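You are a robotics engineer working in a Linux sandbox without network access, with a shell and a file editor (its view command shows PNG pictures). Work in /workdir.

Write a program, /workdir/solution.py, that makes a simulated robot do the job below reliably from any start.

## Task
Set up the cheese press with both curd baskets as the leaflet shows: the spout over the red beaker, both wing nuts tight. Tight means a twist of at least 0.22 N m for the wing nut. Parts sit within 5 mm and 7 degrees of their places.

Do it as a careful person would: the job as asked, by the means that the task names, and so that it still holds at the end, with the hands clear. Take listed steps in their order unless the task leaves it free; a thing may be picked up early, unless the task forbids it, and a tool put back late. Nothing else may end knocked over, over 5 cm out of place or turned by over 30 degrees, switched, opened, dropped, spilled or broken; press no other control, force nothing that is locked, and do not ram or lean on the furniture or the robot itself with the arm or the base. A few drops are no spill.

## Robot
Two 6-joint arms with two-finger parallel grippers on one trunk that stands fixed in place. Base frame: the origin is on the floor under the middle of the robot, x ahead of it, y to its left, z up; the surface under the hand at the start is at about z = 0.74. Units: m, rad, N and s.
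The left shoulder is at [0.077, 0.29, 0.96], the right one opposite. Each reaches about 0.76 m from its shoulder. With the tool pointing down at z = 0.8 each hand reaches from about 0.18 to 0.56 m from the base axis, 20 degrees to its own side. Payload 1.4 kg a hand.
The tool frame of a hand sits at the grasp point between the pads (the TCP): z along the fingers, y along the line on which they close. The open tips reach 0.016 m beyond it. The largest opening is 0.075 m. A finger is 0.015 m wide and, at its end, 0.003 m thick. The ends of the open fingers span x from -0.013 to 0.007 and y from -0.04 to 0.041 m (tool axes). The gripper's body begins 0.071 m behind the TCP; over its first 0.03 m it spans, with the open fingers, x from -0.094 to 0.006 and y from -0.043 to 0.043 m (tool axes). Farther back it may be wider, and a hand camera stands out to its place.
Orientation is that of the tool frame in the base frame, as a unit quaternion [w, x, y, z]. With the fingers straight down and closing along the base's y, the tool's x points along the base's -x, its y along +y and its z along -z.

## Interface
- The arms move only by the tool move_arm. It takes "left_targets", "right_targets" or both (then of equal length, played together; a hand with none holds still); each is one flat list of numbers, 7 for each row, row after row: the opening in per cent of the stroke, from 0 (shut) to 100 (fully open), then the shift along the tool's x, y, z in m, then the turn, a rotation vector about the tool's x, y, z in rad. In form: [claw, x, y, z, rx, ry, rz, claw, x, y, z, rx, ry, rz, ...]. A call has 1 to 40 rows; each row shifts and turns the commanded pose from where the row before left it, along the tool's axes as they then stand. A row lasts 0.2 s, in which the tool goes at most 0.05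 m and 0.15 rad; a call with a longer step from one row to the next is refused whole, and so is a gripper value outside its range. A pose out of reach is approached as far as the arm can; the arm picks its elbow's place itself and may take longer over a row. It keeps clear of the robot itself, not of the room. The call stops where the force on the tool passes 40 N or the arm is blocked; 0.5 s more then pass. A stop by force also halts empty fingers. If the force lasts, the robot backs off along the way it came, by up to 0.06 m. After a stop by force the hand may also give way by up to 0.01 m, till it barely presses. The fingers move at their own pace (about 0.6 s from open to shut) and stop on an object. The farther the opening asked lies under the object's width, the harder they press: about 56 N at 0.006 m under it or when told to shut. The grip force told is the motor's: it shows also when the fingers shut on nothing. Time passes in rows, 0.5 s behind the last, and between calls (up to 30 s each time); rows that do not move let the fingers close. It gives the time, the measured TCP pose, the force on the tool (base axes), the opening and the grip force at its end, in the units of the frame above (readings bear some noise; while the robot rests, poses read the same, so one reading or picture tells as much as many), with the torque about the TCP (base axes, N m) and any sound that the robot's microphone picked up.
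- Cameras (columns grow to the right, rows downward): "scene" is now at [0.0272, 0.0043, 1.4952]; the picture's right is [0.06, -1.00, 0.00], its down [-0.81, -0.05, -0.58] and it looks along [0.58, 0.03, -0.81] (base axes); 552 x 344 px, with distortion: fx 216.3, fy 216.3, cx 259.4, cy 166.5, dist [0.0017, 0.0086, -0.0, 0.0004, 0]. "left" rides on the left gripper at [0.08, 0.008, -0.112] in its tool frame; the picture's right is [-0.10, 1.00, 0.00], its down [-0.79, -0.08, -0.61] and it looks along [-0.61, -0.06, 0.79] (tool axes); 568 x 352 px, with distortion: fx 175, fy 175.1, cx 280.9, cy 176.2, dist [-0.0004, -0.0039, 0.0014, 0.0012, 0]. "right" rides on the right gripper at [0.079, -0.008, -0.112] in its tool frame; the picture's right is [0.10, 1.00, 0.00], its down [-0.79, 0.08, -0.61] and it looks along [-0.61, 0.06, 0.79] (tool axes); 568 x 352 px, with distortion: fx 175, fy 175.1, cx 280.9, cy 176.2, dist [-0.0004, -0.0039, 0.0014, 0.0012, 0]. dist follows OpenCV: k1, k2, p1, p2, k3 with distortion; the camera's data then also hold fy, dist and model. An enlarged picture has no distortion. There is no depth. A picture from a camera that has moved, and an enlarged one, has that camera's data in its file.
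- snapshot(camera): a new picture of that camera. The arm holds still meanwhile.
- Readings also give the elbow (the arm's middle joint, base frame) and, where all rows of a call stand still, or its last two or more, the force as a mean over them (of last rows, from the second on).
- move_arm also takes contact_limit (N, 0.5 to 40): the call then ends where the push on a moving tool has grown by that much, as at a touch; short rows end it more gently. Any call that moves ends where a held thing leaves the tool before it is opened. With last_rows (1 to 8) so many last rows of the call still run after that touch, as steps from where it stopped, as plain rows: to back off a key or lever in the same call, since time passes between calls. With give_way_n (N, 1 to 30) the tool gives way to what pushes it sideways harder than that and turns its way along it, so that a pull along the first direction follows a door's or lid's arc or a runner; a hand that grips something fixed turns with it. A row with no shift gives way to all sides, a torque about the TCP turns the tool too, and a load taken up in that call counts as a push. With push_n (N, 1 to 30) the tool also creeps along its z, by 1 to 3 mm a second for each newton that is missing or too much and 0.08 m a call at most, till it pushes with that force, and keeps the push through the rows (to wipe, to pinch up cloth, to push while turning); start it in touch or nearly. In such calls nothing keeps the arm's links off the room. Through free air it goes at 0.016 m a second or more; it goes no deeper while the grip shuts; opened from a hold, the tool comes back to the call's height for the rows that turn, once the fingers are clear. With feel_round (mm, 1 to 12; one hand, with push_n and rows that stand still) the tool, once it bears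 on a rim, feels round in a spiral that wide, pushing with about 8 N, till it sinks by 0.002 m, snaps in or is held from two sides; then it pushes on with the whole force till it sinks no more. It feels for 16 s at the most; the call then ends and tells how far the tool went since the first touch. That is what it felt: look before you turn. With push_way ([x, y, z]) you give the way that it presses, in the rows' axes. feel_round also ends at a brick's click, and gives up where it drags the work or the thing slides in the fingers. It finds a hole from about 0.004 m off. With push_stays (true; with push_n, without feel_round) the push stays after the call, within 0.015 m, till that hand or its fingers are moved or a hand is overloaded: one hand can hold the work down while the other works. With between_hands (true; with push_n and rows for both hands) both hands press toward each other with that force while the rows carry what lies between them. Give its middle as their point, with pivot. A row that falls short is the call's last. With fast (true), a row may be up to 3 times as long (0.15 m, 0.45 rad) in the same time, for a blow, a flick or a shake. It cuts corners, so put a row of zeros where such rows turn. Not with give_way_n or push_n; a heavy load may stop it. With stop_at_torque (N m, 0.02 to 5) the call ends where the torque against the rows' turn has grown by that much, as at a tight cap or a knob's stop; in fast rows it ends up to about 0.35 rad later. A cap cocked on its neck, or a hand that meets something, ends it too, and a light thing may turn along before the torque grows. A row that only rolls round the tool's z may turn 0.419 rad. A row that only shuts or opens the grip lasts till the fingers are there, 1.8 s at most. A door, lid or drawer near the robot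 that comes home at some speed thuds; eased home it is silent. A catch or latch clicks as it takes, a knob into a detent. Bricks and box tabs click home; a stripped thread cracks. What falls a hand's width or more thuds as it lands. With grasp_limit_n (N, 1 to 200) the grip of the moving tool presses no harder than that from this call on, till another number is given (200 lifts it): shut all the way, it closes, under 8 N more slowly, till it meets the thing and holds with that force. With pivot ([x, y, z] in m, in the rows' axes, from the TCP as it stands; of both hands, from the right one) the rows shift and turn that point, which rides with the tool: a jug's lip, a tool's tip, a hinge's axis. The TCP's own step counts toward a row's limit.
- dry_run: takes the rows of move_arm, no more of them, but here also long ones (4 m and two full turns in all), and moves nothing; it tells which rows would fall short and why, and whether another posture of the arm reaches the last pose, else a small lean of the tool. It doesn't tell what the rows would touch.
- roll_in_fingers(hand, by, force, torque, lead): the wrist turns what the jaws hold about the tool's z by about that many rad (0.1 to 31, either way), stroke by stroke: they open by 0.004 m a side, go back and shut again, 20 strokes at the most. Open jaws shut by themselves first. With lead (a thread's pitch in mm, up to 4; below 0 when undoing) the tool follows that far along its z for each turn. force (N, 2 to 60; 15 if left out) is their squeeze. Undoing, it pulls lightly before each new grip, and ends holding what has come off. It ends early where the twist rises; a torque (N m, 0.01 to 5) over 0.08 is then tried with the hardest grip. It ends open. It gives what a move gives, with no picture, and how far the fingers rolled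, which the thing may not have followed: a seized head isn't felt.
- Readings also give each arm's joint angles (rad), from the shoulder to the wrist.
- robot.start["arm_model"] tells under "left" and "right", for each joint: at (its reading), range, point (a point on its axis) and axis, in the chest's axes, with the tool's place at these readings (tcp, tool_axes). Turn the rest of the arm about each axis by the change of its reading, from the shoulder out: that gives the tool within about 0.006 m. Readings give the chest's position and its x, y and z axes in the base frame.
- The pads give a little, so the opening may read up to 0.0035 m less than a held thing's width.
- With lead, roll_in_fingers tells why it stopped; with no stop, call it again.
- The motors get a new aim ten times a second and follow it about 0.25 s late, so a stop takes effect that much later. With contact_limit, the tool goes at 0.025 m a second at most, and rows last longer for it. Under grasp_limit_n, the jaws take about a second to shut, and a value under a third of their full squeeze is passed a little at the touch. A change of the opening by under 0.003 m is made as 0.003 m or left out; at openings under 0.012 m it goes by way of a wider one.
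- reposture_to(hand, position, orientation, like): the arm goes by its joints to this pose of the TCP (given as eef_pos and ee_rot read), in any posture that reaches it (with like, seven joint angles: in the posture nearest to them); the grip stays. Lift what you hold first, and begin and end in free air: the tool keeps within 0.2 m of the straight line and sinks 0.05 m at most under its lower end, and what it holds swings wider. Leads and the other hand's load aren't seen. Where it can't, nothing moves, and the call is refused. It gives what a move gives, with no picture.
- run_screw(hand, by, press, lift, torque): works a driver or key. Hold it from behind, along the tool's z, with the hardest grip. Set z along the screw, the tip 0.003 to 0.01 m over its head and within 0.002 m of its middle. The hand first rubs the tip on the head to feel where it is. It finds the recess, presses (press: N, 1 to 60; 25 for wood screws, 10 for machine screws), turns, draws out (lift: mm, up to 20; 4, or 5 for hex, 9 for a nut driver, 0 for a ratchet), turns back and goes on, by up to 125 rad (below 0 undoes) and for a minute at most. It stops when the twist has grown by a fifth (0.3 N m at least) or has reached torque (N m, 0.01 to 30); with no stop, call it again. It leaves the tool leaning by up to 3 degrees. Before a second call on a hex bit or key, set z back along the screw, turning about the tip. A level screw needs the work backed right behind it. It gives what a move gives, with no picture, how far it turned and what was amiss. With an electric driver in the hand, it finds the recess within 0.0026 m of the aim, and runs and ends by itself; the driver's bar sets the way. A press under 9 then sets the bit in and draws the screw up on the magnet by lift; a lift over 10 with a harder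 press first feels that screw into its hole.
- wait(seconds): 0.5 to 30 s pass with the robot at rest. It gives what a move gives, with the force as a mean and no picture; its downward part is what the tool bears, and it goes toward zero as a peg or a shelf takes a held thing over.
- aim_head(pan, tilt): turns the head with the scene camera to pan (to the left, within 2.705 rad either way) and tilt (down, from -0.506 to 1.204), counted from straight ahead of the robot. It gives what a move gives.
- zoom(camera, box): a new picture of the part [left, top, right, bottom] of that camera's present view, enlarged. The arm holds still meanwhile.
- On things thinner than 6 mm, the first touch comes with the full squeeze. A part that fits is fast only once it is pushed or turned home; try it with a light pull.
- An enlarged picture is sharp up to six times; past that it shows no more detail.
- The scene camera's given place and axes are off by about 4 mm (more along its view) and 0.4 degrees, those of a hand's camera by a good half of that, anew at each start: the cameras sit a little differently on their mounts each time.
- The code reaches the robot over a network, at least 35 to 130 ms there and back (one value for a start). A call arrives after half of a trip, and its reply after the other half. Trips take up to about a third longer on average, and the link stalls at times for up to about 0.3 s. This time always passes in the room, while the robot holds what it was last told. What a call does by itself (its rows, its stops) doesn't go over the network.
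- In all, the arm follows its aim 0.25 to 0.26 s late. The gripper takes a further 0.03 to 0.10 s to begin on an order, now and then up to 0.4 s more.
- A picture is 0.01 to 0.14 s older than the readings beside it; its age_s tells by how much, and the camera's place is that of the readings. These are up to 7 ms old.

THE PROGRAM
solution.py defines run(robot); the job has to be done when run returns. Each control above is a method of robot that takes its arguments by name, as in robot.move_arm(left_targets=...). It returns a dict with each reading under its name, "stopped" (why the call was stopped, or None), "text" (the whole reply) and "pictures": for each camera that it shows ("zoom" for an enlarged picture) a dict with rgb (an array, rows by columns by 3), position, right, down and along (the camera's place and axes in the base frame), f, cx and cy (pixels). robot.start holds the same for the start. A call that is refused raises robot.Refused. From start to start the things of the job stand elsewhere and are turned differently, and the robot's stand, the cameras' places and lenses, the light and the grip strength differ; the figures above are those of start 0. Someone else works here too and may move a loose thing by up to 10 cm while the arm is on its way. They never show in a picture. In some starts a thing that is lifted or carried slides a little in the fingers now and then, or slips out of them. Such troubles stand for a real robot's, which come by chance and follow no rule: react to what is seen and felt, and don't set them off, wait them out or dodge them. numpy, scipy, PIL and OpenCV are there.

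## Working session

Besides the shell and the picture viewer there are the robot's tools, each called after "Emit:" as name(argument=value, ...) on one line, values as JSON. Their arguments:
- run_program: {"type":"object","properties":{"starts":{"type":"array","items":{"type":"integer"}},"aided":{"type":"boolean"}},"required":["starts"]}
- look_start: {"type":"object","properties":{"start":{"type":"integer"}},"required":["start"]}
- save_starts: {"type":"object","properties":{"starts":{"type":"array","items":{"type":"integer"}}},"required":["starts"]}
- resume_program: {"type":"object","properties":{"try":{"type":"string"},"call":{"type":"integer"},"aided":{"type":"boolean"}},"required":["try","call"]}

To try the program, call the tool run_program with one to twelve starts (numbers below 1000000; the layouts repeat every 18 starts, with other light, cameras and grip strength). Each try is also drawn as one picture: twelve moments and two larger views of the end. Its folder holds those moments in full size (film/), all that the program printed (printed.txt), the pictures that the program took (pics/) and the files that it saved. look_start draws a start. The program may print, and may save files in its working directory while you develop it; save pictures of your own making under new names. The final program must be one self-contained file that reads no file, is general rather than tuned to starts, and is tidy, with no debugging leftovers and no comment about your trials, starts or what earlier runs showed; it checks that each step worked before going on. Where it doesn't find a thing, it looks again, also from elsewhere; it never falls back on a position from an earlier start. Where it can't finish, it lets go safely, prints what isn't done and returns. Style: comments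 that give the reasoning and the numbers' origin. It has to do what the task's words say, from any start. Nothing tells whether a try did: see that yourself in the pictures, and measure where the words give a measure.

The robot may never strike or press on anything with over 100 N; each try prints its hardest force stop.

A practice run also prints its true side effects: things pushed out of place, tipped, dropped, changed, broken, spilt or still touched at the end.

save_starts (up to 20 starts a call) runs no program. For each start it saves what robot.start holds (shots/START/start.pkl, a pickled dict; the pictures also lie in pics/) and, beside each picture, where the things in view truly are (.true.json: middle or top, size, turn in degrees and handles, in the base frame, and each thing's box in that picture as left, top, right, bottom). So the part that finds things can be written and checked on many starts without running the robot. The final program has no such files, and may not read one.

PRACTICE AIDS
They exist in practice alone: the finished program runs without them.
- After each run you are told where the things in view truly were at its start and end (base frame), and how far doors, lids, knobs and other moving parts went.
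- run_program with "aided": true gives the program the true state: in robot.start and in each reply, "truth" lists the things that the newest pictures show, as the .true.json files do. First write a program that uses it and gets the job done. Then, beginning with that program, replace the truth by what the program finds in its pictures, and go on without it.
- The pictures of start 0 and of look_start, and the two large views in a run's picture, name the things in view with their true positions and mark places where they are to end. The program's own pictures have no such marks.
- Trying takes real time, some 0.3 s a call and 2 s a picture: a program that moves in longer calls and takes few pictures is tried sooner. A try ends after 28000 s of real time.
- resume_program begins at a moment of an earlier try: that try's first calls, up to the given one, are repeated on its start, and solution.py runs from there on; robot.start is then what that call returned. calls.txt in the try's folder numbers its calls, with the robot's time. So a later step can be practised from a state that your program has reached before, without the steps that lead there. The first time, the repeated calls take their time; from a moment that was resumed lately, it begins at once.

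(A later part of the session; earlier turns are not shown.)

```bash
cd /workdir; cat src/s5_vision.py src/s6_world.py
```

```text
# ---------------------------------------------------------------------------- vision

DIRECTIONS = 8      # edge directions that the rough search tells apart


def camera_pose(data):
    pose = shift(data['position'])
    axes = np.array([data['right'], data['down'], data['along']], float).T
    pose[:3, :3] = Rotation.from_matrix(axes).as_matrix()
    return pose


class Camera(Frame):
    """The scene camera, or the one on an arm.  The mounts' doubts are those of the task."""

    def __init__(self, robot, belief, data, arm=None):
        self.robot, self.arm = robot, arm
        self.name = arm.side if arm else 'scene'
        self.f, self.centre = data['f'], np.array([data['cx'], data['cy']])
        self.size = np.array(data['rgb'].shape[1::-1])
        if arm:
            self.mount = (shift([0.0795, 0.00777 * arm.sign, -0.112])
                          @ spin(Z, (90 + 5.58 * arm.sign) * DEG) @ spin(X, -37.73 * DEG))
            # The pictures' places and the tool's readings differ by a constant millimetre.
            self.bias = shift((arm.reading @ self.mount - camera_pose(data))[:3, 3])
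            super().__init__(belief, arm, self.mount, sigmas(2, 3, 0.25, 0.25))
        else:
            super().__init__(belief, None, camera_pose(data), sigmas(4, 6, 0.4, 0.4))

    def pixels(self, points):
        """Where points of the base frame lie in the plain view; those behind it lie far off."""
        local = carry(inverse(self.pose()), points)
        return self.f * local[..., :2] / local[..., 2:].clip(0.01) + self.centre

    def enlarge(self, low, high):
        """A picture of the view's part between these pixels, as large as is still of use."""
        least = 1 / 4 if self.arm else 1 / 6
        low, high = np.clip([low, high], 0, self.size)
        half = self.size * np.clip(((high - low) / self.size).max(), least, 1) / 2
        middle = np.clip((low + high) / 2, half, self.size - half)
        corners = [int(round(value)) for value in (*(middle - half), *(middle + half))]
        for _ in range(3):
            data = self.robot.zoom(camera=self.name, box=corners)['pictures']['zoom']
            if not self.arm:
                break
            before = self.pose()
            self.arm.stand_at(self.bias @ camera_pose(data) @ inverse(self.mount))
            # A picture is older than the place that it tells, so the arm has to be at rest.
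            if length(gap(before, self.pose())[:3]) < 0.6 * MM:
                break
            self.arm.read(self.robot.wait(seconds=0.5))
        return Picture(self, data['rgb'], data['f'], (data['cx'], data['cy']))

    def panorama(self, zoom):
        """The whole view as one picture, put together from zoom by zoom enlarged ones."""
        f, centre, step = zoom * self.f, zoom * self.centre, self.size / zoom
        rgb = np.zeros((*zoom * self.size[::-1], 3), np.uint8)
        for corner in np.array(list(np.ndindex(zoom, zoom))) * step:
            tile = self.enlarge(corner - 2, corner + step + 2)
            scale = f / tile.f
            cv2.warpAffine(tile.rgb, np.column_stack([np.eye(2) * scale, centre - tile.centre * scale]),
                           rgb.shape[1::-1], rgb, borderMode=cv2.BORDER_TRANSPARENT)
        return Picture(self, rgb, f, centre)


class Picture:
    """An undistorted picture, with the edge measures that fitting needs."""

    def __init__(self, camera, rgb, f, centre):
        self.camera, self.rgb, self.f, self.centre = camera, rgb, f, np.array(centre)
        self.size = np.array(rgb.shape[1::-1])
        self.smooth = cv2.GaussianBlur(rgb.astype(np.float32), (0, 0), 0.8)
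        self.pyramid = []

    def slope(self, *order):
        return cv2.Sobel(self.smooth, -1, *order, scale=1 / 8)

    @cached_property
    def knee(self):
        """An edge counts half where its slope is three times the picture's usual one."""
        return max(3, 3 * np.median(length(self.slope(1, 0)[::4, ::4])))

    def project(self, points):
        """Pixels of points that are given in the camera's axes."""
        return self.f * points[..., :2] / points[..., 2:].clip(0.01) + self.centre

    def inside(self, pixels, border=4):
        return np.all((pixels > border) & (pixels < self.size - 1 - border), -1)

    def strength(self, slope):
        return slope ** 2 / (slope ** 2 + self.knee ** 2)

    def edge_map(self, level):
        """For each direction: the strongest edge across it within 2 ** level pixels or so."""
        if not self.pyramid:
            dx, dy = self.slope(1, 0), self.slope(0, 1)
            xx, xy, yy = (np.einsum('...i,...i->...', a, b) for a, b in ((dx, dx), (dx, dy),
                                                                          (dy, dy)))
            power = self.strength(np.sqrt(xx + yy))
            normal = np.arctan2(2 * xy, xx - yy) / 2
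            self.pyramid.append(np.stack([
                power * np.cos(normal - np.float32(k * np.pi / DIRECTIONS)) ** 6
                for k in range(DIRECTIONS)], -1))
        while len(self.pyramid) <= level:
            self.pyramid.append(cv2.dilate(self.pyramid[-1], np.ones((3, 3)))[::2, ::2].copy())
        return cv2.GaussianBlur(self.pyramid[level], (3, 3), 0)

    def nearest_edges(self, pixels, normals, reach):
        """How far along each normal the best edge lies, and how strong it is."""
        steps = np.arange(-reach - 1, reach + 1.1, 0.5)
        profile = 0
        for aside in (-1.5, 0, 1.5):
            grid = ((pixels + aside * normals[:, ::-1] * [1, -1])[:, None]
                    + steps[:, None] * normals[:, None]).astype(np.float32)
            profile = profile + cv2.remap(self.smooth, grid, None, cv2.INTER_LINEAR,
                                          borderMode=cv2.BORDER_REPLICATE) / 3
        slope = length(profile[:, 2:] - profile[:, :-2])
        before, here, after, steps = slope[:, :-2], slope[:, 1:-1], slope[:, 2:], steps[2:-2]
        peaks = (here >= before) & (here > after)
        merit = peaks * np.sqrt(here.clip(0, 8 * self.knee)) * np.exp(-(steps / reach) ** 2)
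        best = np.arange(len(pixels)), merit.argmax(1)
        curve = np.minimum(before[best] - 2 * here[best] + after[best], -1e-6)
        offset = steps[best[1]] + (0.25 * (before[best] - after[best]) / curve).clip(-0.5, 0.5)
        return offset, self.strength(here[best]) * peaks[best]


class Fit:
    """Fits a model's visible edge points to a picture, near an expected pose."""

    def __init__(self, picture, expected, doubt, outline, rough):
        self.picture, self.expected = picture, expected
        self.doubt = doubt + np.eye(6) * 1e-12
        self.prior = np.linalg.inv(self.doubt)
        self.points, self.tangents, self.edges = outline
        self.distance = np.median(carry(expected, self.points)[:, 2])
        # The edges' places are good to under a pixel, the model only to its roughness.
        self.blur = np.hypot(0.6, rough * picture.f / self.distance)
        trials = [self.refine(pose) for pose in self.rough_poses()]
        _, self.score, self.pose = max(trials, key=lambda trial: trial[0])

    def linearise(self, pose):
        """The points' pixels, the edges' normals, and the pixels' change for a small step."""
        local = carry(pose, self.points)
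        pixels = self.picture.project(local)
        slope = np.concatenate([np.broadcast_to(np.eye(2), (len(local), 2, 2)),
                                -local[:, :2, None] / local[:, 2:, None]], 2)
        slope = (slope * (self.picture.f / local[:, 2:, None])) @ pose[:3, :3]
        along = (slope @ self.tangents[..., None])[..., 0]
        normals = along[:, ::-1] * [-1, 1] / (length(along)[:, None] + 1e-9)
        return pixels, normals, np.concatenate([slope, np.cross(self.points[:, None], slope)], 2)

    def rough_poses(self):
        """Draws poses from the doubt and narrows them down on ever finer edge maps."""
        pixels, normals, moves = (part[::len(self.points) // 120 + 1]
                                  for part in self.linearise(self.expected))
        across = np.einsum('ni,nij->nj', normals, moves)
        stiffness = across.T @ across / len(across)
        direction = np.round(np.arctan2(normals[:, 1], normals[:, 0]) * DIRECTIONS / np.pi)
        spread = np.sqrt(np.trace(stiffness @ self.doubt))
        steps = np.zeros((1, 6))
        scatter = 2 * self.doubt
        for level in range(int(np.clip(np.log2(spread / 3 + 1e-9), 0, 4)), -1, -1):
            fresh = RANDOM.normal(size=(1500, 6)) @ np.linalg.cholesky(scatter).T
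            steps = np.concatenate([steps, steps[np.arange(1500) % len(steps)] + fresh])
            strengths = self.picture.edge_map(level)
            at = np.rint((pixels + np.einsum('nij,kj->kni', moves, steps, optimize=True))
                         / 2 ** level).astype(int).clip(0, np.array(strengths.shape[1::-1]) - 1)
            merit = strengths[at[..., 1], at[..., 0], direction.astype(int) % DIRECTIONS].mean(1)
            ranked = steps[np.argsort(self.penalty(steps) - merit)[:300]]
            kept = []
            while len(ranked) and len(kept) < (12 if level else 5):
                kept.append(ranked[0])
                apart = ranked - ranked[0]
                ranked = ranked[((apart @ stiffness) * apart).sum(1) > (1.5 * 2 ** level) ** 2]
            steps = np.array(kept)
            scatter = np.linalg.inv(self.prior / 2 + stiffness / (0.8 * 2 ** level) ** 2)
        return self.expected @ nudge(np.concatenate([steps, np.zeros((1, 6))]))

    def penalty(self, steps):
        """A pose five standard deviations off has to match a twentieth of its edges better."""
        return 0.002 * ((steps @ self.prior) * steps).sum(-1)

    def residuals(self, pose, reach):
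        pixels, normals, moves = self.linearise(pose)
        offset, strength = self.picture.nearest_edges(pixels, normals, reach)
        return np.einsum('ni,nij->nj', normals, moves), offset, strength

    def refine(self, pose):
        for reach in (5, 4, 3, 3):
            jacobian, offset, strength = self.residuals(pose, reach)
            so_far, step = gap(self.expected, pose), np.zeros(6)
            for _ in range(4):
                miss = (offset - jacobian @ step) / (self.blur * reach / 3)
                weighted = jacobian.T * (strength / (1 + miss ** 2) ** 1.5)
                step = np.linalg.solve(weighted @ jacobian + self.prior,
                                       weighted @ offset - self.prior @ so_far)
            pose = pose @ nudge(step)
        score = np.mean(strength * np.exp(-0.5 * ((offset - jacobian @ step) / self.blur) ** 2))
        return score - self.penalty(gap(self.expected, pose)), score, pose

    def evidence(self):
        """Information and pull at the fitted pose.

        Each edge as a whole may lie off by the blur, and no fit is trusted below 0.1 mm and
        0.1 degrees; without that, hundreds of points would claim far too much.
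        """
        jacobian, offset, strength = self.residuals(self.pose, 3)
        weight = strength / (1 + (offset / self.blur) ** 2) ** 1.5 / 0.6 ** 2
        both = np.column_stack([jacobian, offset])
        member = self.edges == np.unique(self.edges)[:, None]
        sums = member @ (both * weight[:, None])
        normal = (both.T * weight) @ both - sums.T / (member @ weight + 2 / self.blur ** 2) @ sums
        floor = np.diag(sigmas(0.1, 0.1, 0.1, 0.1) ** 2)
        capped = np.linalg.solve(np.eye(6) + normal[:6, :6] @ floor, normal[:6])
        return capped[:, :6], capped[:, 6]


# ---------------------------------------------------------------------------- world

FAR = 0.05      # clearances are told apart only up to here
FOUND = 0.4     # a true fit finds 0.55 to 0.95 of a part's edges, a chance one under 0.3


class World:
    """The belief with its members: looking at things, and keeping clear of them."""

    def __init__(self, robot):
        self.robot = robot
        self.belief = Belief()
        self.arms = [Arm(robot, self.belief, side) for side in ('left', 'right')]
        for arm in self.arms:
            arm.camera = Camera(robot, self.belief, robot.start['pictures'][arm.side], arm)
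        # With the head set so, the whole table is in view; it stays, so its errors stay too.
        robot.aim_head(pan=0.1, tilt=0.9)
        self.scene = Camera(robot, self.belief, robot.snapshot(camera='scene')['pictures']['scene'])
        self.things, self.troubles = [], 0
        self.table = self.add(CHASSIS, rise(TABLE))
        self.missing = [Thing(self.belief, model, np.eye(4))
                        for model, kind in KINDS.items() for _ in range(kind.count)]

    def add(self, model, pose):
        self.things.append(Thing(self.belief, model, pose))
        return self.things[-1]

    def lose(self, thing):
        self.things.remove(thing)
        self.missing.append(thing)

    def regain(self, thing):
        self.missing.remove(thing)
        self.things.append(thing)

    def all(self, model):
        return [thing for thing in self.things if thing.model is model]

    def other(self, arm):
        return self.arms[arm is self.arms[0]]

    def hidden(self, points, eye, ignore=(), arms=None):
        """Which points are hidden from the eye, by things or by the arms."""
        hidden = np.zeros(len(points), bool)
        rays = points - eye
        reach = length(rays)
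        rays /= reach[:, None]

        def crossed(centres, radii):
            along = (rays @ (centres - eye).T).clip(0, reach[:, None])
            return length(eye + along[..., None] * rays[:, None] - centres) < radii

        for arm in self.arms if arms is None else arms:
            centres, radii = arm.balls(arm.joints, arm.width, LIMBS + SHOULDER)
            others = length(centres - eye) > 0.04   # not the camera's own case and stalk
            hidden |= crossed(centres[others], radii[others] + 2.5 * MM).any(1)
        for thing in self.things:
            pose, model = thing.pose(), thing.model
            if thing not in ignore and crossed(carry(pose, model.middle)[None], model.radius).any():
                back = inverse(pose)
                hidden |= model.hides(carry(back, points), carry(back, eye))
        return hidden

    def outline(self, camera, thing, picture=None):
        """The thing's edge points in the camera's view or in a picture, and their share of all."""
        pose, eye = thing.pose(), camera.pose()[:3, 3]
        outline = thing.model.outline(carry(inverse(pose), eye), (picture or camera).f)
        points = carry(pose, outline[0])
        if picture:
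            seen = picture.inside(picture.project(carry(inverse(camera.pose()), points)))
        else:
            pixels = camera.pixels(points)
            seen = np.all((pixels > 0) & (pixels < camera.size), 1)
        seen[seen] = ~self.hidden(points[seen], eye, [thing])
        return [part[seen][::seen.sum() // 500 + 1] for part in outline], seen.mean()

    def look(self, camera, things, around=None):
        """Takes one picture of the things, or of the points given, and learns from it.

        Returns each thing's score (the share of its edges found), or None if it is out of view.
        """
        if around is None:
            around = np.concatenate([carry(thing.pose(), self.outline(camera, thing)[0][0])
                                     for thing in things])
        if len(around) < 2:
            return [None] * len(things)
        picture = self.picture(camera, things[0], around)
        return [self.recognise(picture, thing) for thing in things]

    def picture(self, camera, thing, around):
        """An enlarged picture of these points, with a margin for the doubt about the thing."""
        pixels = camera.pixels(around)
        doubt = self.belief.doubt(camera, thing)
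        margin = 3 + 2 * camera.f * np.sqrt(np.trace(doubt[:3, :3])) / length(
            around.mean(0) - camera.pose()[:3, 3])
        return camera.enlarge(pixels.min(0) - margin, pixels.max(0) + margin)

    def fit(self, picture, thing, jolt=0):
        outline, share = self.outline(picture.camera, thing, picture)
        if len(outline[0]) < 18:
            return None
        fit = Fit(picture, self.belief.relative(picture.camera, thing)[0],
                  self.belief.doubt(picture.camera, thing) + jolt, outline, thing.model.rough)
        fit.share = share
        return fit

    def recognise(self, picture, thing):
        """Fits the thing and learns from it.  A clearly better fit farther off means a jolt."""
        fit = self.fit(picture, thing)
        if not fit:
            return None
        # A close view of a rod alone cannot tell a jolt of the press from a flaw in its width.
        if fit.score < 2 * FOUND and (thing.model is not PRESS or fit.share > 0.15):
            jolt = (thing.doubts(4, 4, 7, 7) if thing.parent in self.arms
                    else thing.doubts(1, 1, 1, 1) if thing.parent not in (None, self.table)
                    else thing.rests(4, 5))
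            jolted = self.fit(picture, thing, jolt)
            if jolted.score > max(fit.score, FOUND) + 0.12:
                thing.loosen(jolt)
                fit = jolted
        if fit.score > FOUND:
            self.belief.fuse(picture.camera, thing, fit.pose, *fit.evidence())
        return fit.score

    def suppose(self, camera, thing, poses, others=()):
        """Looks for the thing in several poses on its parent; returns the best one's score."""
        around = np.concatenate([carry(thing.pose() @ inverse(thing.local) @ pose, thing.model.hull)
                                 for pose in poses])
        picture, scores = self.picture(camera, thing, around), []
        for thing.local in poses:
            fit = self.fit(picture, thing)
            scores.append(fit.score if fit else 0)
        thing.local = poses[np.argmax(scores)]
        return [self.recognise(picture, part) or 0 for part in (thing, *others)][0]

    def sees(self, camera, thing):
        return (self.look(camera, [thing])[0] or 0) > FOUND

    def confirms(self, arm, thing):
        """False if the hand's camera, or else the scene camera, views its place and misses it."""
        scores = (self.look(camera, [thing])[0] for camera in (arm.camera, self.scene))
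        return next((score > FOUND for score in scores if score is not None), True)

    def clearance(self, centres, radii, things):
        """For each row of balls: the least distance to these things, up to FAR."""
        least = np.full(centres.shape[:-1], FAR) + radii
        for thing in things:
            pose, model = thing.pose(), thing.model
            near = length(centres - carry(pose, model.middle)) < model.radius + least
            if near.any():
                distance = model.distance(carry(inverse(pose), centres[near]))
                least[near] = np.minimum(least[near], distance)
        return (least - radii).min(-1)

    def room(self, arm, joints, width):
        """Clearance of the arm and of what it holds, in each of these postures."""
        centres, radii = arm.balls(joints, width)
        if arm.held:
            load = arm.held.model.hull
            centres = np.concatenate([centres, carry(arm.links(joints)[-1] @ arm.held.local,
                                                     load)], 1)
            radii = np.r_[radii, np.full(len(load), 2 * MM)]
        room = self.clearance(centres, radii, [t for t in self.things if t is not arm.held])
        # A missing part may stand anywhere; the baskets are the tallest.
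        floor = TABLE + (BASKET.height if self.missing else 0)
        room = np.min([room, (centres[..., 2] - radii).min(1) - floor,
                       arm.own_room(joints, width)], 0)
        other = self.other(arm)
        for centre, radius in zip(*(part[2 * len(FINGER) - 1::2]
                                    for part in other.balls(other.joints, other.width, LIMBS + SHOULDER))):
            if length(centres[:, 0] - centre).min() < 0.45:
                room = np.minimum(room, (length(centres - centre) - radii).min(1) - radius - 0.02)
        return room

    def route(self, arm, goal):
        """Postures from here to the goal and the room at each, by a tree from either end."""
        width = arm.width if arm.held else max(arm.width, arm.opening)
        ends = np.array([arm.aim(), goal])
        end_room = self.room(arm, ends, width)
        lean = tilt(arm.links(ends)[-1] @ arm.held.local).max() if arm.held else None

        def passable(joints):
            # Near the ends there cannot be more room than at them.
            eased = end_room - 2 * MM + 0.12 * travel_cost(joints[:, None], ends)
            good = self.room(arm, joints, width) > np.minimum(wanted * MM, eased.min(1))
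            if arm.held:
                good &= tilt(arm.links(joints)[-1] @ arm.held.local) < lean + 15 * DEG
            return good

        def between(a, b):
            return np.linspace(a, b, int(travel_cost(a, b) / 0.012) + 2)[1:]

        def joined(a, b):
            return passable(between(a, b)[::4]).all() and passable(between(a, b)).all()

        trees = [[ends[0]]], [[ends[1]]]    # each entry is a chain of postures from that end
        for wanted in (25, 25, 18, 12, 12, 8, 8):
            fresh = self.waypoints(arm, ends)
            fresh = fresh[passable(fresh)][:40]
            for node in [goal, *fresh[travel_cost(fresh[:, None], ends).sum(1).argsort()]]:
                chains = []
                for tree in trees:
                    nearest = sorted(tree[1:], key=lambda chain: travel_cost(chain[-1], node))
                    chain = next((c for c in tree[:1] + nearest[:3] if joined(c[-1], node)), None)
                    if chain:
                        tree.append(chain + [node])
                        chains.append(chain)
                if len(chains) == 2:
                    stops = chains[0] + [node] + chains[1][::-1]
                    path = np.concatenate([between(a, b) for a, b in zip(stops, stops[1:])])
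                    return path, self.room(arm, path, width)
        raise Trouble(f'the {arm.side} arm finds no free way')

    def waypoints(self, arm, ends, count=400):
        """Random postures above and between the ends, which keep a load level."""
        tools = arm.links(ends)[-1][RANDOM.integers(2, size=count)]
        places = arm.links(ends[0] + RANDOM.beta(0.4, 0.4, (count, 1)) * (ends[1] - ends[0]))[-1]
        scatter = RANDOM.uniform(0, 1, count) ** 1.5
        tools = spin(Z, RANDOM.normal(0, 1.2 * scatter)) @ tools
        if not arm.held:
            tools = tools @ spin(Y, RANDOM.normal(0, 0.6 * scatter))
        tools[:, :3, 3] = places[:, :3, 3] + RANDOM.normal(0, 0.1, (count, 3)) * scatter[:, None]
        tools[:, 2, 3] += RANDOM.uniform(0, 0.25, count)
        # From a tight place the way out is mostly straight up, or straight back.
        steps, at = RANDOM.uniform(0.01, 0.05) * np.arange(1, 5)[:, None], arm.links(ends)[-1]
        joints = arm.solve(np.concatenate([*rise(steps) @ at, *at @ rise(-steps), tools]))
        return joints[leeway(joints) > 0.02]

    def travel(self, arm, goal):
        """Takes the arm to a tool pose or to joint readings, slower where there is less room."""
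        goal = arm.reach(goal) if np.ndim(goal) == 2 else np.asarray(goal, float)
        arm.lead[:] = 0
        path, room = self.route(arm, goal)
        # The arm cuts corners by about a third of a row, as it follows 0.25 s late.
        arm.follow(path, np.clip(0.8 * room, 8 * MM, 30 * MM if arm.held else 40 * MM))
```

```bash
cd /workdir; cat src/s6x_search.py src/s7_grasps.py src/s8_swing.py
```

```text
# ---------------------------------------------------------------------------- search
# A part is first guessed by its tint, then proved by its edges in an enlarged picture.

# Each tint is log(red / green) and log(green / blue), less the blue table's, which takes out the
# light's colour.  The parts are of two woods.
BLUE, PALE, WOOD, BRASS, RED, UNSEEN = 1, 2, 4, 8, 16, 32   # bits, as a pixel may have two
TINTS = [(BLUE, (0, 0)), (PALE, (0.22, 0.3)), (WOOD, (0.36, 0.56)), (WOOD, (0.53, 0.73)),
         (BRASS, (0.43, 1.1)), (RED, (0.8, 0.2))]


class Kind:
    """What to search for: so many of a model, of this tint, alike after a turn by period.

    marks are the points that have to show the tint, and in_view is the share of them that leaves
    its turn beyond doubt.  rests are the ways that it may rest (degrees about its x), and levels
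    (mm) the heights that it may rest at.  A rival is a part that could pass for it.
    """

    def __init__(self, model, count, tint, period, in_view=0.6, marks=None, rests=(0,),
                 levels=(0,), rival=None):
        self.model, self.count, self.tint, self.in_view = model, count, tint, in_view
        self.rival, self.small = rival, int(len(levels) > 1)
        self.marks = model.inside if marks is None else marks
        self.points = np.concatenate([model.inside[:50], self.marks[-50:]])
        turns = spin(Z, np.arange(0, max(period, 1), 15) * DEG)
        poses = np.concatenate([turns @ spin(X, rest * DEG) for rest in rests])
        foot = carry(poses, model.inside.mean(0)) * [1, 1, 0]
        foot[:, 2] = carry(poses, model.hull)[..., 2].min(1) * (tilt(poses) > 1)
        self.poses, self.levels = shift(-foot) @ poses, TABLE + np.multiply(levels, MM)
        self.spacing = np.clip(length(model.inside[:, :2]).max() / 10, 2 * MM, 10 * MM)
        around = model.middle + RANDOM.uniform(-1.6, 1.6, (4000, 3)) * model.radius
        self.around = around[abs(model.distance(around) - 3 * self.spacing) < 1.5 * self.spacing]


# In the order of search: a part that could pass for another comes after it, as does a part that
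# may lie on another.  A nut stands, lies on its hub, or leans from its hub onto both wings.
SMALL = (0, 8, 16, PLINTH, 204)     # the table, the parts board, its rails, the press, its bar
# Where the washers would show if the board were the other way round.
BARE = np.concatenate([WASHER.inside[:25] + [0, -y * MM, 0.01] for y in RAILS])
KINDS = {kind.model: kind for kind in (
    Kind(PRESS, 1, WOOD, 360), Kind(LEAFLET, 1, PALE, 360), Kind(BASKET, 2, PALE, 0),
    Kind(TRAY, 1, PALE, 360, in_view=0.7, marks=Model('spout', TRAY.shapes[-1:]).inside),
    Kind(PLATE, 1, PALE, 0), Kind(BAR, 1, WOOD, 180, rival=BOARD),
    Kind(FOLLOWER, 2, WOOD, 0), Kind(BOARD, 1, WOOD, 360, marks=BARE), Kind(BEAKER, 1, RED, 0),
    Kind(WASHER, 2, PALE, 0, levels=SMALL),
    Kind(NUT, 2, BRASS, 360, in_view=0.8, rests=(0, 90, 118), levels=SMALL))}


class Search:
    """Searches one camera's whole view."""

    def __init__(self, world, camera, zoom):
        self.world, self.camera = world, camera
        self.picture = camera.panorama(zoom)
        logs = np.log(self.picture.smooth + 2)
        tints = logs[..., :2] - logs[..., 1:]
        bluish = tints[::4, ::4].reshape(-1, 2)
        tints -= np.median([(-0.15, -0.17), *bluish[bluish.sum(1) < -0.1]], 0)
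        names, palette = zip(*TINTS)
        tints = np.array([np.uint8(names)[length(row[:, None] - palette).argmin(1)] for row in tints])
        # Glare washes a tint out, so there it may also be the next richer one.
        glare = (self.picture.smooth.max(-1) > 240) & (tints & (PALE | WOOD) > 0)
        tints[glare] |= tints[glare] << 1
        blue = cv2.erode(np.uint8(tints == BLUE), np.ones((9, 9)))
        self.table = np.zeros_like(blue)
        if blue.any():
            cv2.fillConvexPoly(self.table, cv2.convexHull(cv2.findNonZero(blue)), 1)
        parts = [thing for thing in world.things if thing is not world.table]
        tints[self.mask(lambda points, eye: world.hidden(points, eye, parts), 2)] = UNSEEN
        self.tints = tints, tints.copy()    # for the large parts and for the small ones
        for thing in parts:
            self.strike_out(thing)

    def behind(self, pixels, level):
        """The points at this level that lie behind the pixels, 1.6 m off at most."""
        rays = np.insert((pixels - self.picture.centre) / self.picture.f, 2, 1, -1)
        pose = self.camera.pose()
        rays, drop = rays @ pose[:3, :3].T / length(rays)[..., None], level - pose[2, 3]
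        return pose[:3, 3] + rays * drop / np.minimum(rays[..., 2:], drop / 1.6)

    def mask(self, hides, margin=1):
        """The pixels where the table is hidden, with a margin of so many times 5 pixels."""
        grid = np.stack(np.meshgrid(*[np.arange(2, size, 5) for size in self.picture.size]), -1)
        eye = self.camera.pose()[:3, 3]
        coarse = np.uint8([hides(row, eye) for row in self.behind(grid, TABLE)])
        coarse = cv2.dilate(coarse, None, iterations=margin)
        return cv2.resize(coarse, self.table.shape[::-1], interpolation=cv2.INTER_NEAREST) > 0

    def strike_out(self, thing):
        """A known thing tells nothing more, but small parts may still lie on a wooden base."""
        back = inverse(thing.pose())
        mask = self.mask(lambda points, eye: thing.model.hides(carry(back, points), carry(back, eye)))
        large, small = self.tints
        large[mask] = UNSEEN
        if thing.model in (PRESS, BOARD, BAR):
            small[mask & (small == WOOD)] = BLUE
        else:
            small[mask] = UNSEEN

    def pixels(self, points):
        return self.picture.project(carry(inverse(self.camera.pose()), points))

    def tints_at(self, kind, points):
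        """The tints that the points show, and which of them are the kind's own."""
        pixels = self.pixels(points)
        x, y = np.moveaxis(np.rint(pixels).astype(int).clip(0, self.picture.size - 1), -1, 0)
        tints = np.where(self.picture.inside(pixels, 0), self.tints[kind.small][y, x], UNSEEN)
        return tints, tints & kind.tint > 0

    def merits(self, kind, pose, places):
        """Up to 1 where the part, shifted there, shows its tint with the table's all round it."""
        tints, own = self.tints_at(kind, places[:, None] + carry(pose, kind.points))
        merits = own.mean(1) + 0.4 * (tints == UNSEEN).mean(1)
        fair = (merits > 0.4) & own.any(1)
        if fair.any():
            eye = carry(inverse(pose), self.camera.pose()[:3, 3] - places[fair].mean(0))
            around = kind.around[~kind.model.hides(kind.around, eye)
                                 & ~kind.model.hides(kind.around, 2 * kind.model.middle - eye)]
            tints, own = self.tints_at(kind, places[fair, None] + carry(pose, around[:80]))
            merits[fair] -= 0.5 * own.mean(1) + 0.1 * (tints != BLUE).mean(1)
        return merits * fair

    def guesses(self, kind):
        """Poses on a grid near the tint, best first, with their merits and their levels."""
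        near = cv2.dilate(self.tints[kind.small] & kind.tint, np.ones((9, 9))) * self.table
        rows = [np.zeros((0, 5))]   # the merit, the turn's number and the place
        for level in kind.levels:
            cells = np.rint(self.behind(np.argwhere(near)[:, ::-1], level) / kind.spacing)
            cells = np.unique(cells[:, 0] + 1j * cells[:, 1]) * kind.spacing
            places = np.stack([cells.real, cells.imag, np.full(len(cells), level)], 1)
            if level > TABLE:   # there has to be a top face to rest on
                under, over = (self.world.clearance(places[:, None] + [0, 0, z], 0, self.world.things)
                               for z in (-4 * MM, 10 * MM))
                places = places[(under < 0) & (over > 8 * MM)]
            for some in np.array_split(places, len(places) // 2000 + 1):
                for number, pose in enumerate(kind.poses):
                    merits = self.merits(kind, pose, some)
                    rows.append(np.c_[merits, [number] * len(some), some][merits > 0.4])
        rows = np.concatenate(rows)
        rows = rows[np.argsort(-rows[:, 0])[:20000]]
        return shift(rows[:, 2:]) @ kind.poses[rows[:, 1].astype(int)], rows[:, 0], rows[:, 4]

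    def leads(self, kind):
        """For each likely place, best first: its best poses, one for each turn."""
        poses, merits, feet = self.guesses(kind)
        middles = self.behind(self.pixels(carry(poses, kind.model.inside.mean(0))), TABLE)
        leads, least = [], 0.7 * merits.max(initial=0)
        while len(poses) and merits[0] > least and len(leads) < 4:
            apart = length(middles - middles[0]) / kind.spacing
            # Along a line of sight, a part rests on the first top face that there is.
            rival = (apart < 8) & (merits > merits[0] - 0.15)
            near = poses[(apart < 8) & (feet > feet[rival].max() - 4 * MM)]
            firsts = np.unique(near[:, :3, :3].round(2) + 0, axis=0, return_index=True)[1]
            leads.append(near[np.sort(firsts)[:10]])
            poses, merits, feet, middles = (part[apart > 12]
                                            for part in (poses, merits, feet, middles))
        return leads

    def suppose(self, thing, pose):
        thing.put(None, pose, np.zeros((6, 6)))
        thing.loosen(thing.rests(KINDS[thing.model].spacing / MM + 1, 9))

    def trial(self, thing, picture, pose):
        """Fits the thing near the pose.  Returns the fit's worth, whether it is proof, and more."""
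        kind = KINDS[thing.model]
        self.suppose(thing, pose)
        fit = self.world.fit(picture, thing)
        if not fit:
            return 0, False, pose, None
        seen = self.camera.pose() @ fit.pose
        worth = fit.score + self.merits(kind, seen, np.zeros((1, 3)))[0]
        tints, own = self.tints_at(kind, carry(seen, kind.marks))
        # True finds reach 1.35 to 1.95 in edges and tints together, others 1.15.
        return worth, (fit.score > FOUND + 0.1 and worth > 1.2 and own.mean() > 0.5
                       and np.mean(tints != UNSEEN) > kind.in_view), pose, fit

    def find(self, thing):
        """Puts a missing thing into the world if it is found; else returns where it might be."""
        world, kind, trials = self.world, KINDS[thing.model], []
        leads = self.leads(kind)
        for poses in leads:
            pixels = self.camera.pixels(carry(poses[0], kind.model.hull * 1.3))
            picture = self.camera.enlarge(pixels.min(0) - 4, pixels.max(0) + 4)
            rivals = [self.trial(rival, picture, poses[0] @ spin(Z, turn * DEG))[0]
                      for rival in world.missing if rival.model is kind.rival
                      for turn in (90, 270)]
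            trials += [trial for trial in (self.trial(thing, picture, pose) for pose in poses)
                       if trial[0] > max(rivals, default=0)]
        _, proved, pose, fit = max(trials, key=lambda trial: trial[0], default=[False] * 4)
        if not proved:
            return [poses[0, :3, 3] for poses in leads]
        self.suppose(thing, pose)
        thing.loosen(thing.rests(30, 30))
        world.belief.fuse(self.camera, thing, fit.pose, *fit.evidence())
        world.regain(thing)
        self.strike_out(thing)
        return []
# ---------------------------------------------------------------------------- grasps
# A tool that points straight down reaches only 0.37 m at the rods' height, so every pinch comes
# in many leans about its closing line, which stays level.

LEANS = np.r_[-50:30:10, 30:61:5] * DEG
HOVER = 0.04    # the hand comes and goes by this much straight up


def aloft(tool, height):
    """The tool raised; right at the shoulder plate it also comes forward, clear of its edge."""
    forward = max(height - 0.02, 0) / 2 * (tool[..., 0, 3] < 0.195)
    return rise(height) @ shift(np.multiply.outer(forward, [1, 0, 0])) @ tool


class Pinch:
    """A family of grasps on one kind of part, as tool poses in the part's axes.

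    tools has one row for each turn that leaves the part looking the same, so a part taken by
    one entry of a column may be set down by any other.  widths (mm) bound the opening that
    tells of a good hold.  A scraping pinch first sets the fingertips on the table.
    """

    def __init__(self, model, tools, symmetry, widths, opening, force=200, burden=0, scrapes=False):
        self.widths, self.opening = np.multiply(widths, MM), opening * MM
        self.force, self.burden, self.scrapes = force, burden, scrapes
        balls = hand_balls(self.opening)
        tools = tools.reshape(-1, 4, 4)
        free = [(model.distance(carry(tool, balls[:, :3])) - balls[:, 3]).min() > 1 * MM
                for tool in tools]
        self.turns = spin(Z, np.arange(symmetry) * 2 * np.pi / symmetry)[:, None]
        self.tools = self.turns @ tools[free]

    def fits(self, width):
        return self.widths[0] < width < self.widths[1]


def pinches_at(places, floor, headings=(0,)):
    """Tool poses over the places (mm), with the fingers' lowest corner at the floor's height."""
    leaning = spin(Y, -LEANS) @ DOWN @ shift(-PAD)
    leaning = rise(floor * MM - carry(leaning, TIP_CORNERS)[..., 2].min(1)) @ leaning
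    places = shift([(x * MM, y * MM, 0) for x, y in places])
    return places[:, None, None] @ spin(Z, np.multiply(headings, DEG))[:, None] @ leaning


def rim_pinch(model, radius, floor, symmetry=36, **options):
    tools = pinches_at([(0, radius)], floor, (0, 180))
    if symmetry == 1:
        tools = spin(Z, np.arange(0, 360, 10) * DEG)[:, None, None, None] @ tools
    return Pinch(model, tools, symmetry, (0.3, 8), 18, **options)


def all_round(height, line, overlap=5.5):
    """Tool poses all round a closing line at this height (mm) on the nut's axis.

    The fingertips reach by overlap (mm) beyond that line.  A nut that lies is pinched near
    whichever corner of the fingertips is then the lower one.
    """
    tools = rise(height * MM) @ line @ spin(Y, np.arange(0, 360, 5) * DEG)[:, None]
    lower = tools[..., 1, 0] * np.sign(tools[..., 1, 2])    # the sine of the lean
    return tools @ shift(np.multiply.outer(np.interp(lower, [-0.3, 0, 0.3], [2, 0, -4]),
                                           [MM, 0, 0]) - [0, 0, (16 - overlap) * MM])


ACROSS_WINGS, ALONG_THREAD = spin(Z, np.pi / 2), spin(X, np.array([[[90]], [[-90]]]) * DEG)
PINCHES = {
    BEAKER: [Pinch(BEAKER, pinches_at([(0, 0)], 16), 36, (39, 47), 60, force=15),
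             rim_pinch(BEAKER, 21, 22, force=15, burden=0.5)],
    TRAY: [rim_pinch(TRAY, 53.7, 7, symmetry=1)],
    PLATE: [rim_pinch(PLATE, 53.7, 14)],
    BASKET: [rim_pinch(BASKET, 46, 36)],
    FOLLOWER: [Pinch(FOLLOWER, pinches_at([(0, 0)], 15), 36, (37, 46), 58)],
    BAR: [Pinch(BAR, pinches_at([(-x, 0), (x, 0)], 4), 2, (30, 37), 52, burden=(x / 45) ** 2)
          for x in (5, 20, 40, 60)],
    WASHER: [Pinch(WASHER, pinches_at([(0, 0)], -4), 36, (18, 26), 36, force=25),
             Pinch(WASHER, pinches_at([(0, 0)], 1.5), 36, (18, 26), 36, force=25, burden=3,
                   scrapes=True)],
    NUT: [Pinch(NUT, all_round(15.5, ACROSS_WINGS), 2, (38, 47), 58, force=35),
          Pinch(NUT, all_round(10, ALONG_THREAD), 2, (8, 24), 42, force=35, burden=1),
          Pinch(NUT, all_round(14, ACROSS_WINGS, 3), 2, (38, 47), 58, force=35, burden=4)]}


def hand_room(world, arm, joints, opening, ignore, caution):
    """The hand's clearance from all but one thing; negative where it would touch the table."""
    centres, radii = arm.balls(joints, opening)
    # The fingertips are placed to a millimetre; parts farther from them need more room.
    radii = radii + caution * np.r_[(0.016 - hand_balls(0)[:, 2]) / 20, [0.01] * 10].clip(0, 0.01)
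    room = np.full(len(joints), -1.0)
    above = (centres[..., 2] - radii).min(1) > TABLE
    room[above] = world.clearance(centres[above], radii,
                                  [thing for thing in world.things if thing is not ignore])
    room[room > 0] = np.minimum(room[room > 0], arm.own_room(joints[room > 0], opening))
    return room


def hand_costs(world, arm, tools, opening, ignore, hover, caution=1):
    """How awkward each tool pose is, by reach, room, lean and view; infinite if it will not do."""
    shape, tools = tools.shape[:-2], tools.reshape(-1, 4, 4)
    costs = np.full(len(tools), np.inf)
    joints = arm.solve(np.stack([tools, aloft(tools, hover)]))
    slack = leeway(joints).min(0)
    fit = np.flatnonzero(slack > 0.04 * caution)
    room = np.minimum(*(hand_room(world, arm, level[fit], opening, ignore, caution)
                        for level in joints))
    lean = np.arccos(-tools[fit, 2, 2].clip(-1, 1))
    eyes = carry(aloft(tools[fit], hover / 2), arm.camera.local[:3, 3])
    blind = CHASSIS.hides(tools[fit, :3, 3] - [0, 0, TABLE], eyes - [0, 0, TABLE])
    costs[fit] = np.where(room > 1 * MM, 0.06 / slack[fit] + 3 * MM / room.clip(1 * MM)
                          + lean ** 2 + (tools[fit, 2, 0] > 0.1) * 0.3 + 3 * blind, np.inf)
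    return costs.reshape(shape)


def best_tools(world, arm, thing, pose, tools, opening, hover=HOVER, caution=1, tips=(0,),
               spins=(0,)):
    """With the part at this pose: the cost of the best entry in each column, and that entry.

    The part may also be tipped about the closing line by any of the tips, and turned about its
    own axis by any of the spins (degrees).
    """
    tips = np.multiply(tips, DEG)[:, None, None]
    tipping = nudge(tips[..., None] * tools[..., :3, 1] @ np.eye(3, 6, 3))
    tools = spin(Z, np.multiply(spins, DEG))[:, None, None, None] @ tipping @ tools
    costs = hand_costs(world, arm, pose @ tools, opening, thing, hover, caution) + 10 * tips ** 2
    costs = costs.reshape(-1, costs.shape[-1])
    best = costs.argmin(0), np.arange(costs.shape[1])
    return costs[best], tools.reshape(*costs.shape, 4, 4)[best]


class Station:
    """A pose of a part, with the best grasp of each column there, for both arms."""

    def __init__(self, world, thing, pose, **freedom):
        self.costs, self.tools = {}, {}
        for key in product(world.arms, PINCHES[thing.model]):
            arm, pinch = key
            costs, self.tools[key] = best_tools(world, arm, thing, pose, pinch.tools, pinch.opening,
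                                                **freedom)
            # After a trouble, chance has a say, so that the same grasp is not tried forever.
            whim = world.troubles * (RANDOM.random() + RANDOM.random(len(costs)) / 2) / 2
            self.costs[key] = costs + pinch.burden / 2 + whim

    def least(self):
        return min(costs.min() for costs in self.costs.values())


class Carry:
    """The cheapest grasp that takes a part from one station to another."""

    def __init__(self, start, end):
        totals = {key: start.costs[key] + end.costs[key] for key in start.costs}
        key = self.arm, self.pinch = min(totals, key=lambda key: totals[key].min())
        column = totals[key].argmin()
        self.cost, self.tool = totals[key][column], start.tools[key][column]


HAND_OVER = 4   # the cost of one more grasp, on the scale of hand_costs


def next_station(start, end, spots, direct=True):
    """The cost of the cheapest way from start to end by any of the spots, and its next station."""
    stations = [start, *spots, end]
    costs = np.array([np.concatenate(list(station.costs.values())) for station in stations])
    legs = np.array([(row + costs).min(1) for row in costs]) + HAND_OVER
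    if not direct:
        legs[-1, 0] = np.inf
    total, before = dijkstra(legs, indices=len(stations) - 1, return_predecessors=True)
    return total[0], stations[max(before[0], 0)]




# ---------------------------------------------------------------------------- wing nuts
# The hand straddles the nut with its closing line level, shuts, and swings clockwise about the rod.
# It holds the nut by the wings' tips, or by the hub with the wings between the fingers.  At any
# other angle the shutting fingers would wedge the nut round, and with a tight nut the whole press.

PITCH = 1.25 * MM   # of an M8 thread
STRADDLE = 58 * MM
NOTCH = 5 * DEG     # a swing is planned in such steps
# The twist (N m) beyond that of free running at which the nut is tight.  It is about twice what
# the task asks, as the motors tell it only roughly; the press turns on the table at about 1.
TIGHT = 0.42


class Swing:
    """The widest swing of one hand about a nut.

    Far from the shoulder the wrist's ranges allow it only if the lean changes on the way.
    """

    def __init__(self, world, arm, nut):
        self.arm, self.nut = arm, nut
        bearing = np.arctan2(*(nut.pose() - arm.foot)[1::-1, 3])
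        headings, leans = bearing - np.arange(-30, 31) * NOTCH, np.arange(17) * NOTCH
        tools = self.poses(headings[:, None], leans)
        costs = hand_costs(world, arm, tools, STRADDLE, nut, 0)
        costs[arm.solve(tools)[..., 2] < -0.72] = np.inf    # a swing overshoots at the elbow
        changes = np.abs(np.subtract.outer(leans, leans)) / NOTCH
        tolls = np.where(changes < 2.5, 0.05 * changes ** 2, np.inf)
        best, paths = (0, []), [(0, [])] * len(leans)
        for row, gains in enumerate(1 - costs / 10):
            offers = np.array([worth for worth, _ in paths]) - tolls
            paths = [(offer.max() + gain, paths[offer.argmax()][1] + [(row, column)])
                     if gain > -np.inf else (0, [])
                     for column, (offer, gain) in enumerate(zip(offers, gains))]
            best = max(best, *paths)
        rows, columns = np.array(best[1] or [(0, 0)]).T
        # From 100 degrees on, two strokes make half a turn, so only the best 110 are used.
        count = min(len(rows), 23)
        window = np.convolve(costs[rows, columns], np.ones(count), 'valid')
        kept = slice(window.argmin(), window.argmin() + count)
        self.start, self.leans = headings[rows[kept][0]], leans[columns[kept]]
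        self.span, self.cost = (count - 1) * NOTCH, window.min() / count
        self.swung = self.span / 2

    def poses(self, headings, leans):
        """Tool poses with the fingers' lowest corner 3 mm over the washer, centred on the hub."""
        beyond = np.interp(leans, np.array([0, 30, 45, 65, 90]) * DEG, [-7.5, -3, 1, 8, 12])
        above = np.interp(leans, np.array([60, 90]) * DEG, [3, 7])
        return (shift(self.nut.pose()[:3, 3]) @ spin(Z, headings)
                @ shift(np.stack([beyond, 0 * beyond, above], -1) * MM)
                @ spin(Y, -leans) @ DOWN @ shift(-TIP_CORNERS[0]))

    def tool(self, swung):
        """The tool's pose (or poses) after it has swung so far."""
        return self.poses(self.start - swung,
                          np.interp(swung, np.arange(len(self.leans)) * NOTCH, self.leans))

    def move(self, end, sink=0):
        swung = np.linspace(self.swung, end, int(abs(end - self.swung) / NOTCH) + 2)[1:]
        self.swung = end
        self.arm.sweep(rise(-sink) @ self.tool(swung), 12 * MM)

    def bite(self):
        """Swings back as far as a hold can be had, and shuts.  Returns the wings' play there.

        The tips hold with the wings -6 to 5 degrees ahead of the closing line.  The hub holds
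        from 75 to 102 degrees; under load the wings then fall back to 66, against the fingers.
        """
        ahead = (self.start + np.pi / 2 - heading(self.nut.pose()) + 6 * DEG) % np.pi - 6 * DEG
        by_tips = ahead < 75 * DEG
        self.move(max(0, ahead - (5 if by_tips else 102) * DEG))
        self.arm.settle(self.tool(self.swung), within=1 * MM)
        self.arm.grip(0, grasp_limit_n=200)
        return 0 if by_tips else ahead - self.swung - 66 * DEG

    def stroke(self, step, sink, twists):
        """Turns the nut on, feeling after each step.  Returns how far, and whether it is tight.

        The hand aims lower by sink, to keep a nut down till its thread has taken.
        twists gathers the readings, most of which are those of free running.  At its stop the
        nut and the wrist together yield a degree for 0.08 N m.
        """
        arm, play = self.arm, self.bite()
        first, width, twist, strained = self.swung, arm.width, 0, 0
        with suppress(Slip):
            if sink:
                self.move(first, sink)
            # The limit on strained steps is for a press that turns before the twist is reached.
            while self.swung < self.span and twist < TIGHT and strained < play + 16 * DEG:
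                size = step if twist < TIGHT / 3 else 2 * DEG
                self.move(min(self.span, self.swung + size), sink)
                twist = arm.wrench[5] - np.median(twists)
                twists.append(arm.wrench[5])
                strained = strained + size if twist > TIGHT / 2 else 0
        tight = abs(arm.width - width) < 3 * MM and (
            twist > TIGHT or twist > 0.7 * TIGHT and strained > play + 16 * DEG)
        turned = self.swung - first
        arm.grip(STRADDLE)
        self.nut.local = self.nut.local @ rise(-PITCH * turned / (2 * np.pi))
        self.move(self.span / 2)
        return turned, tight
```

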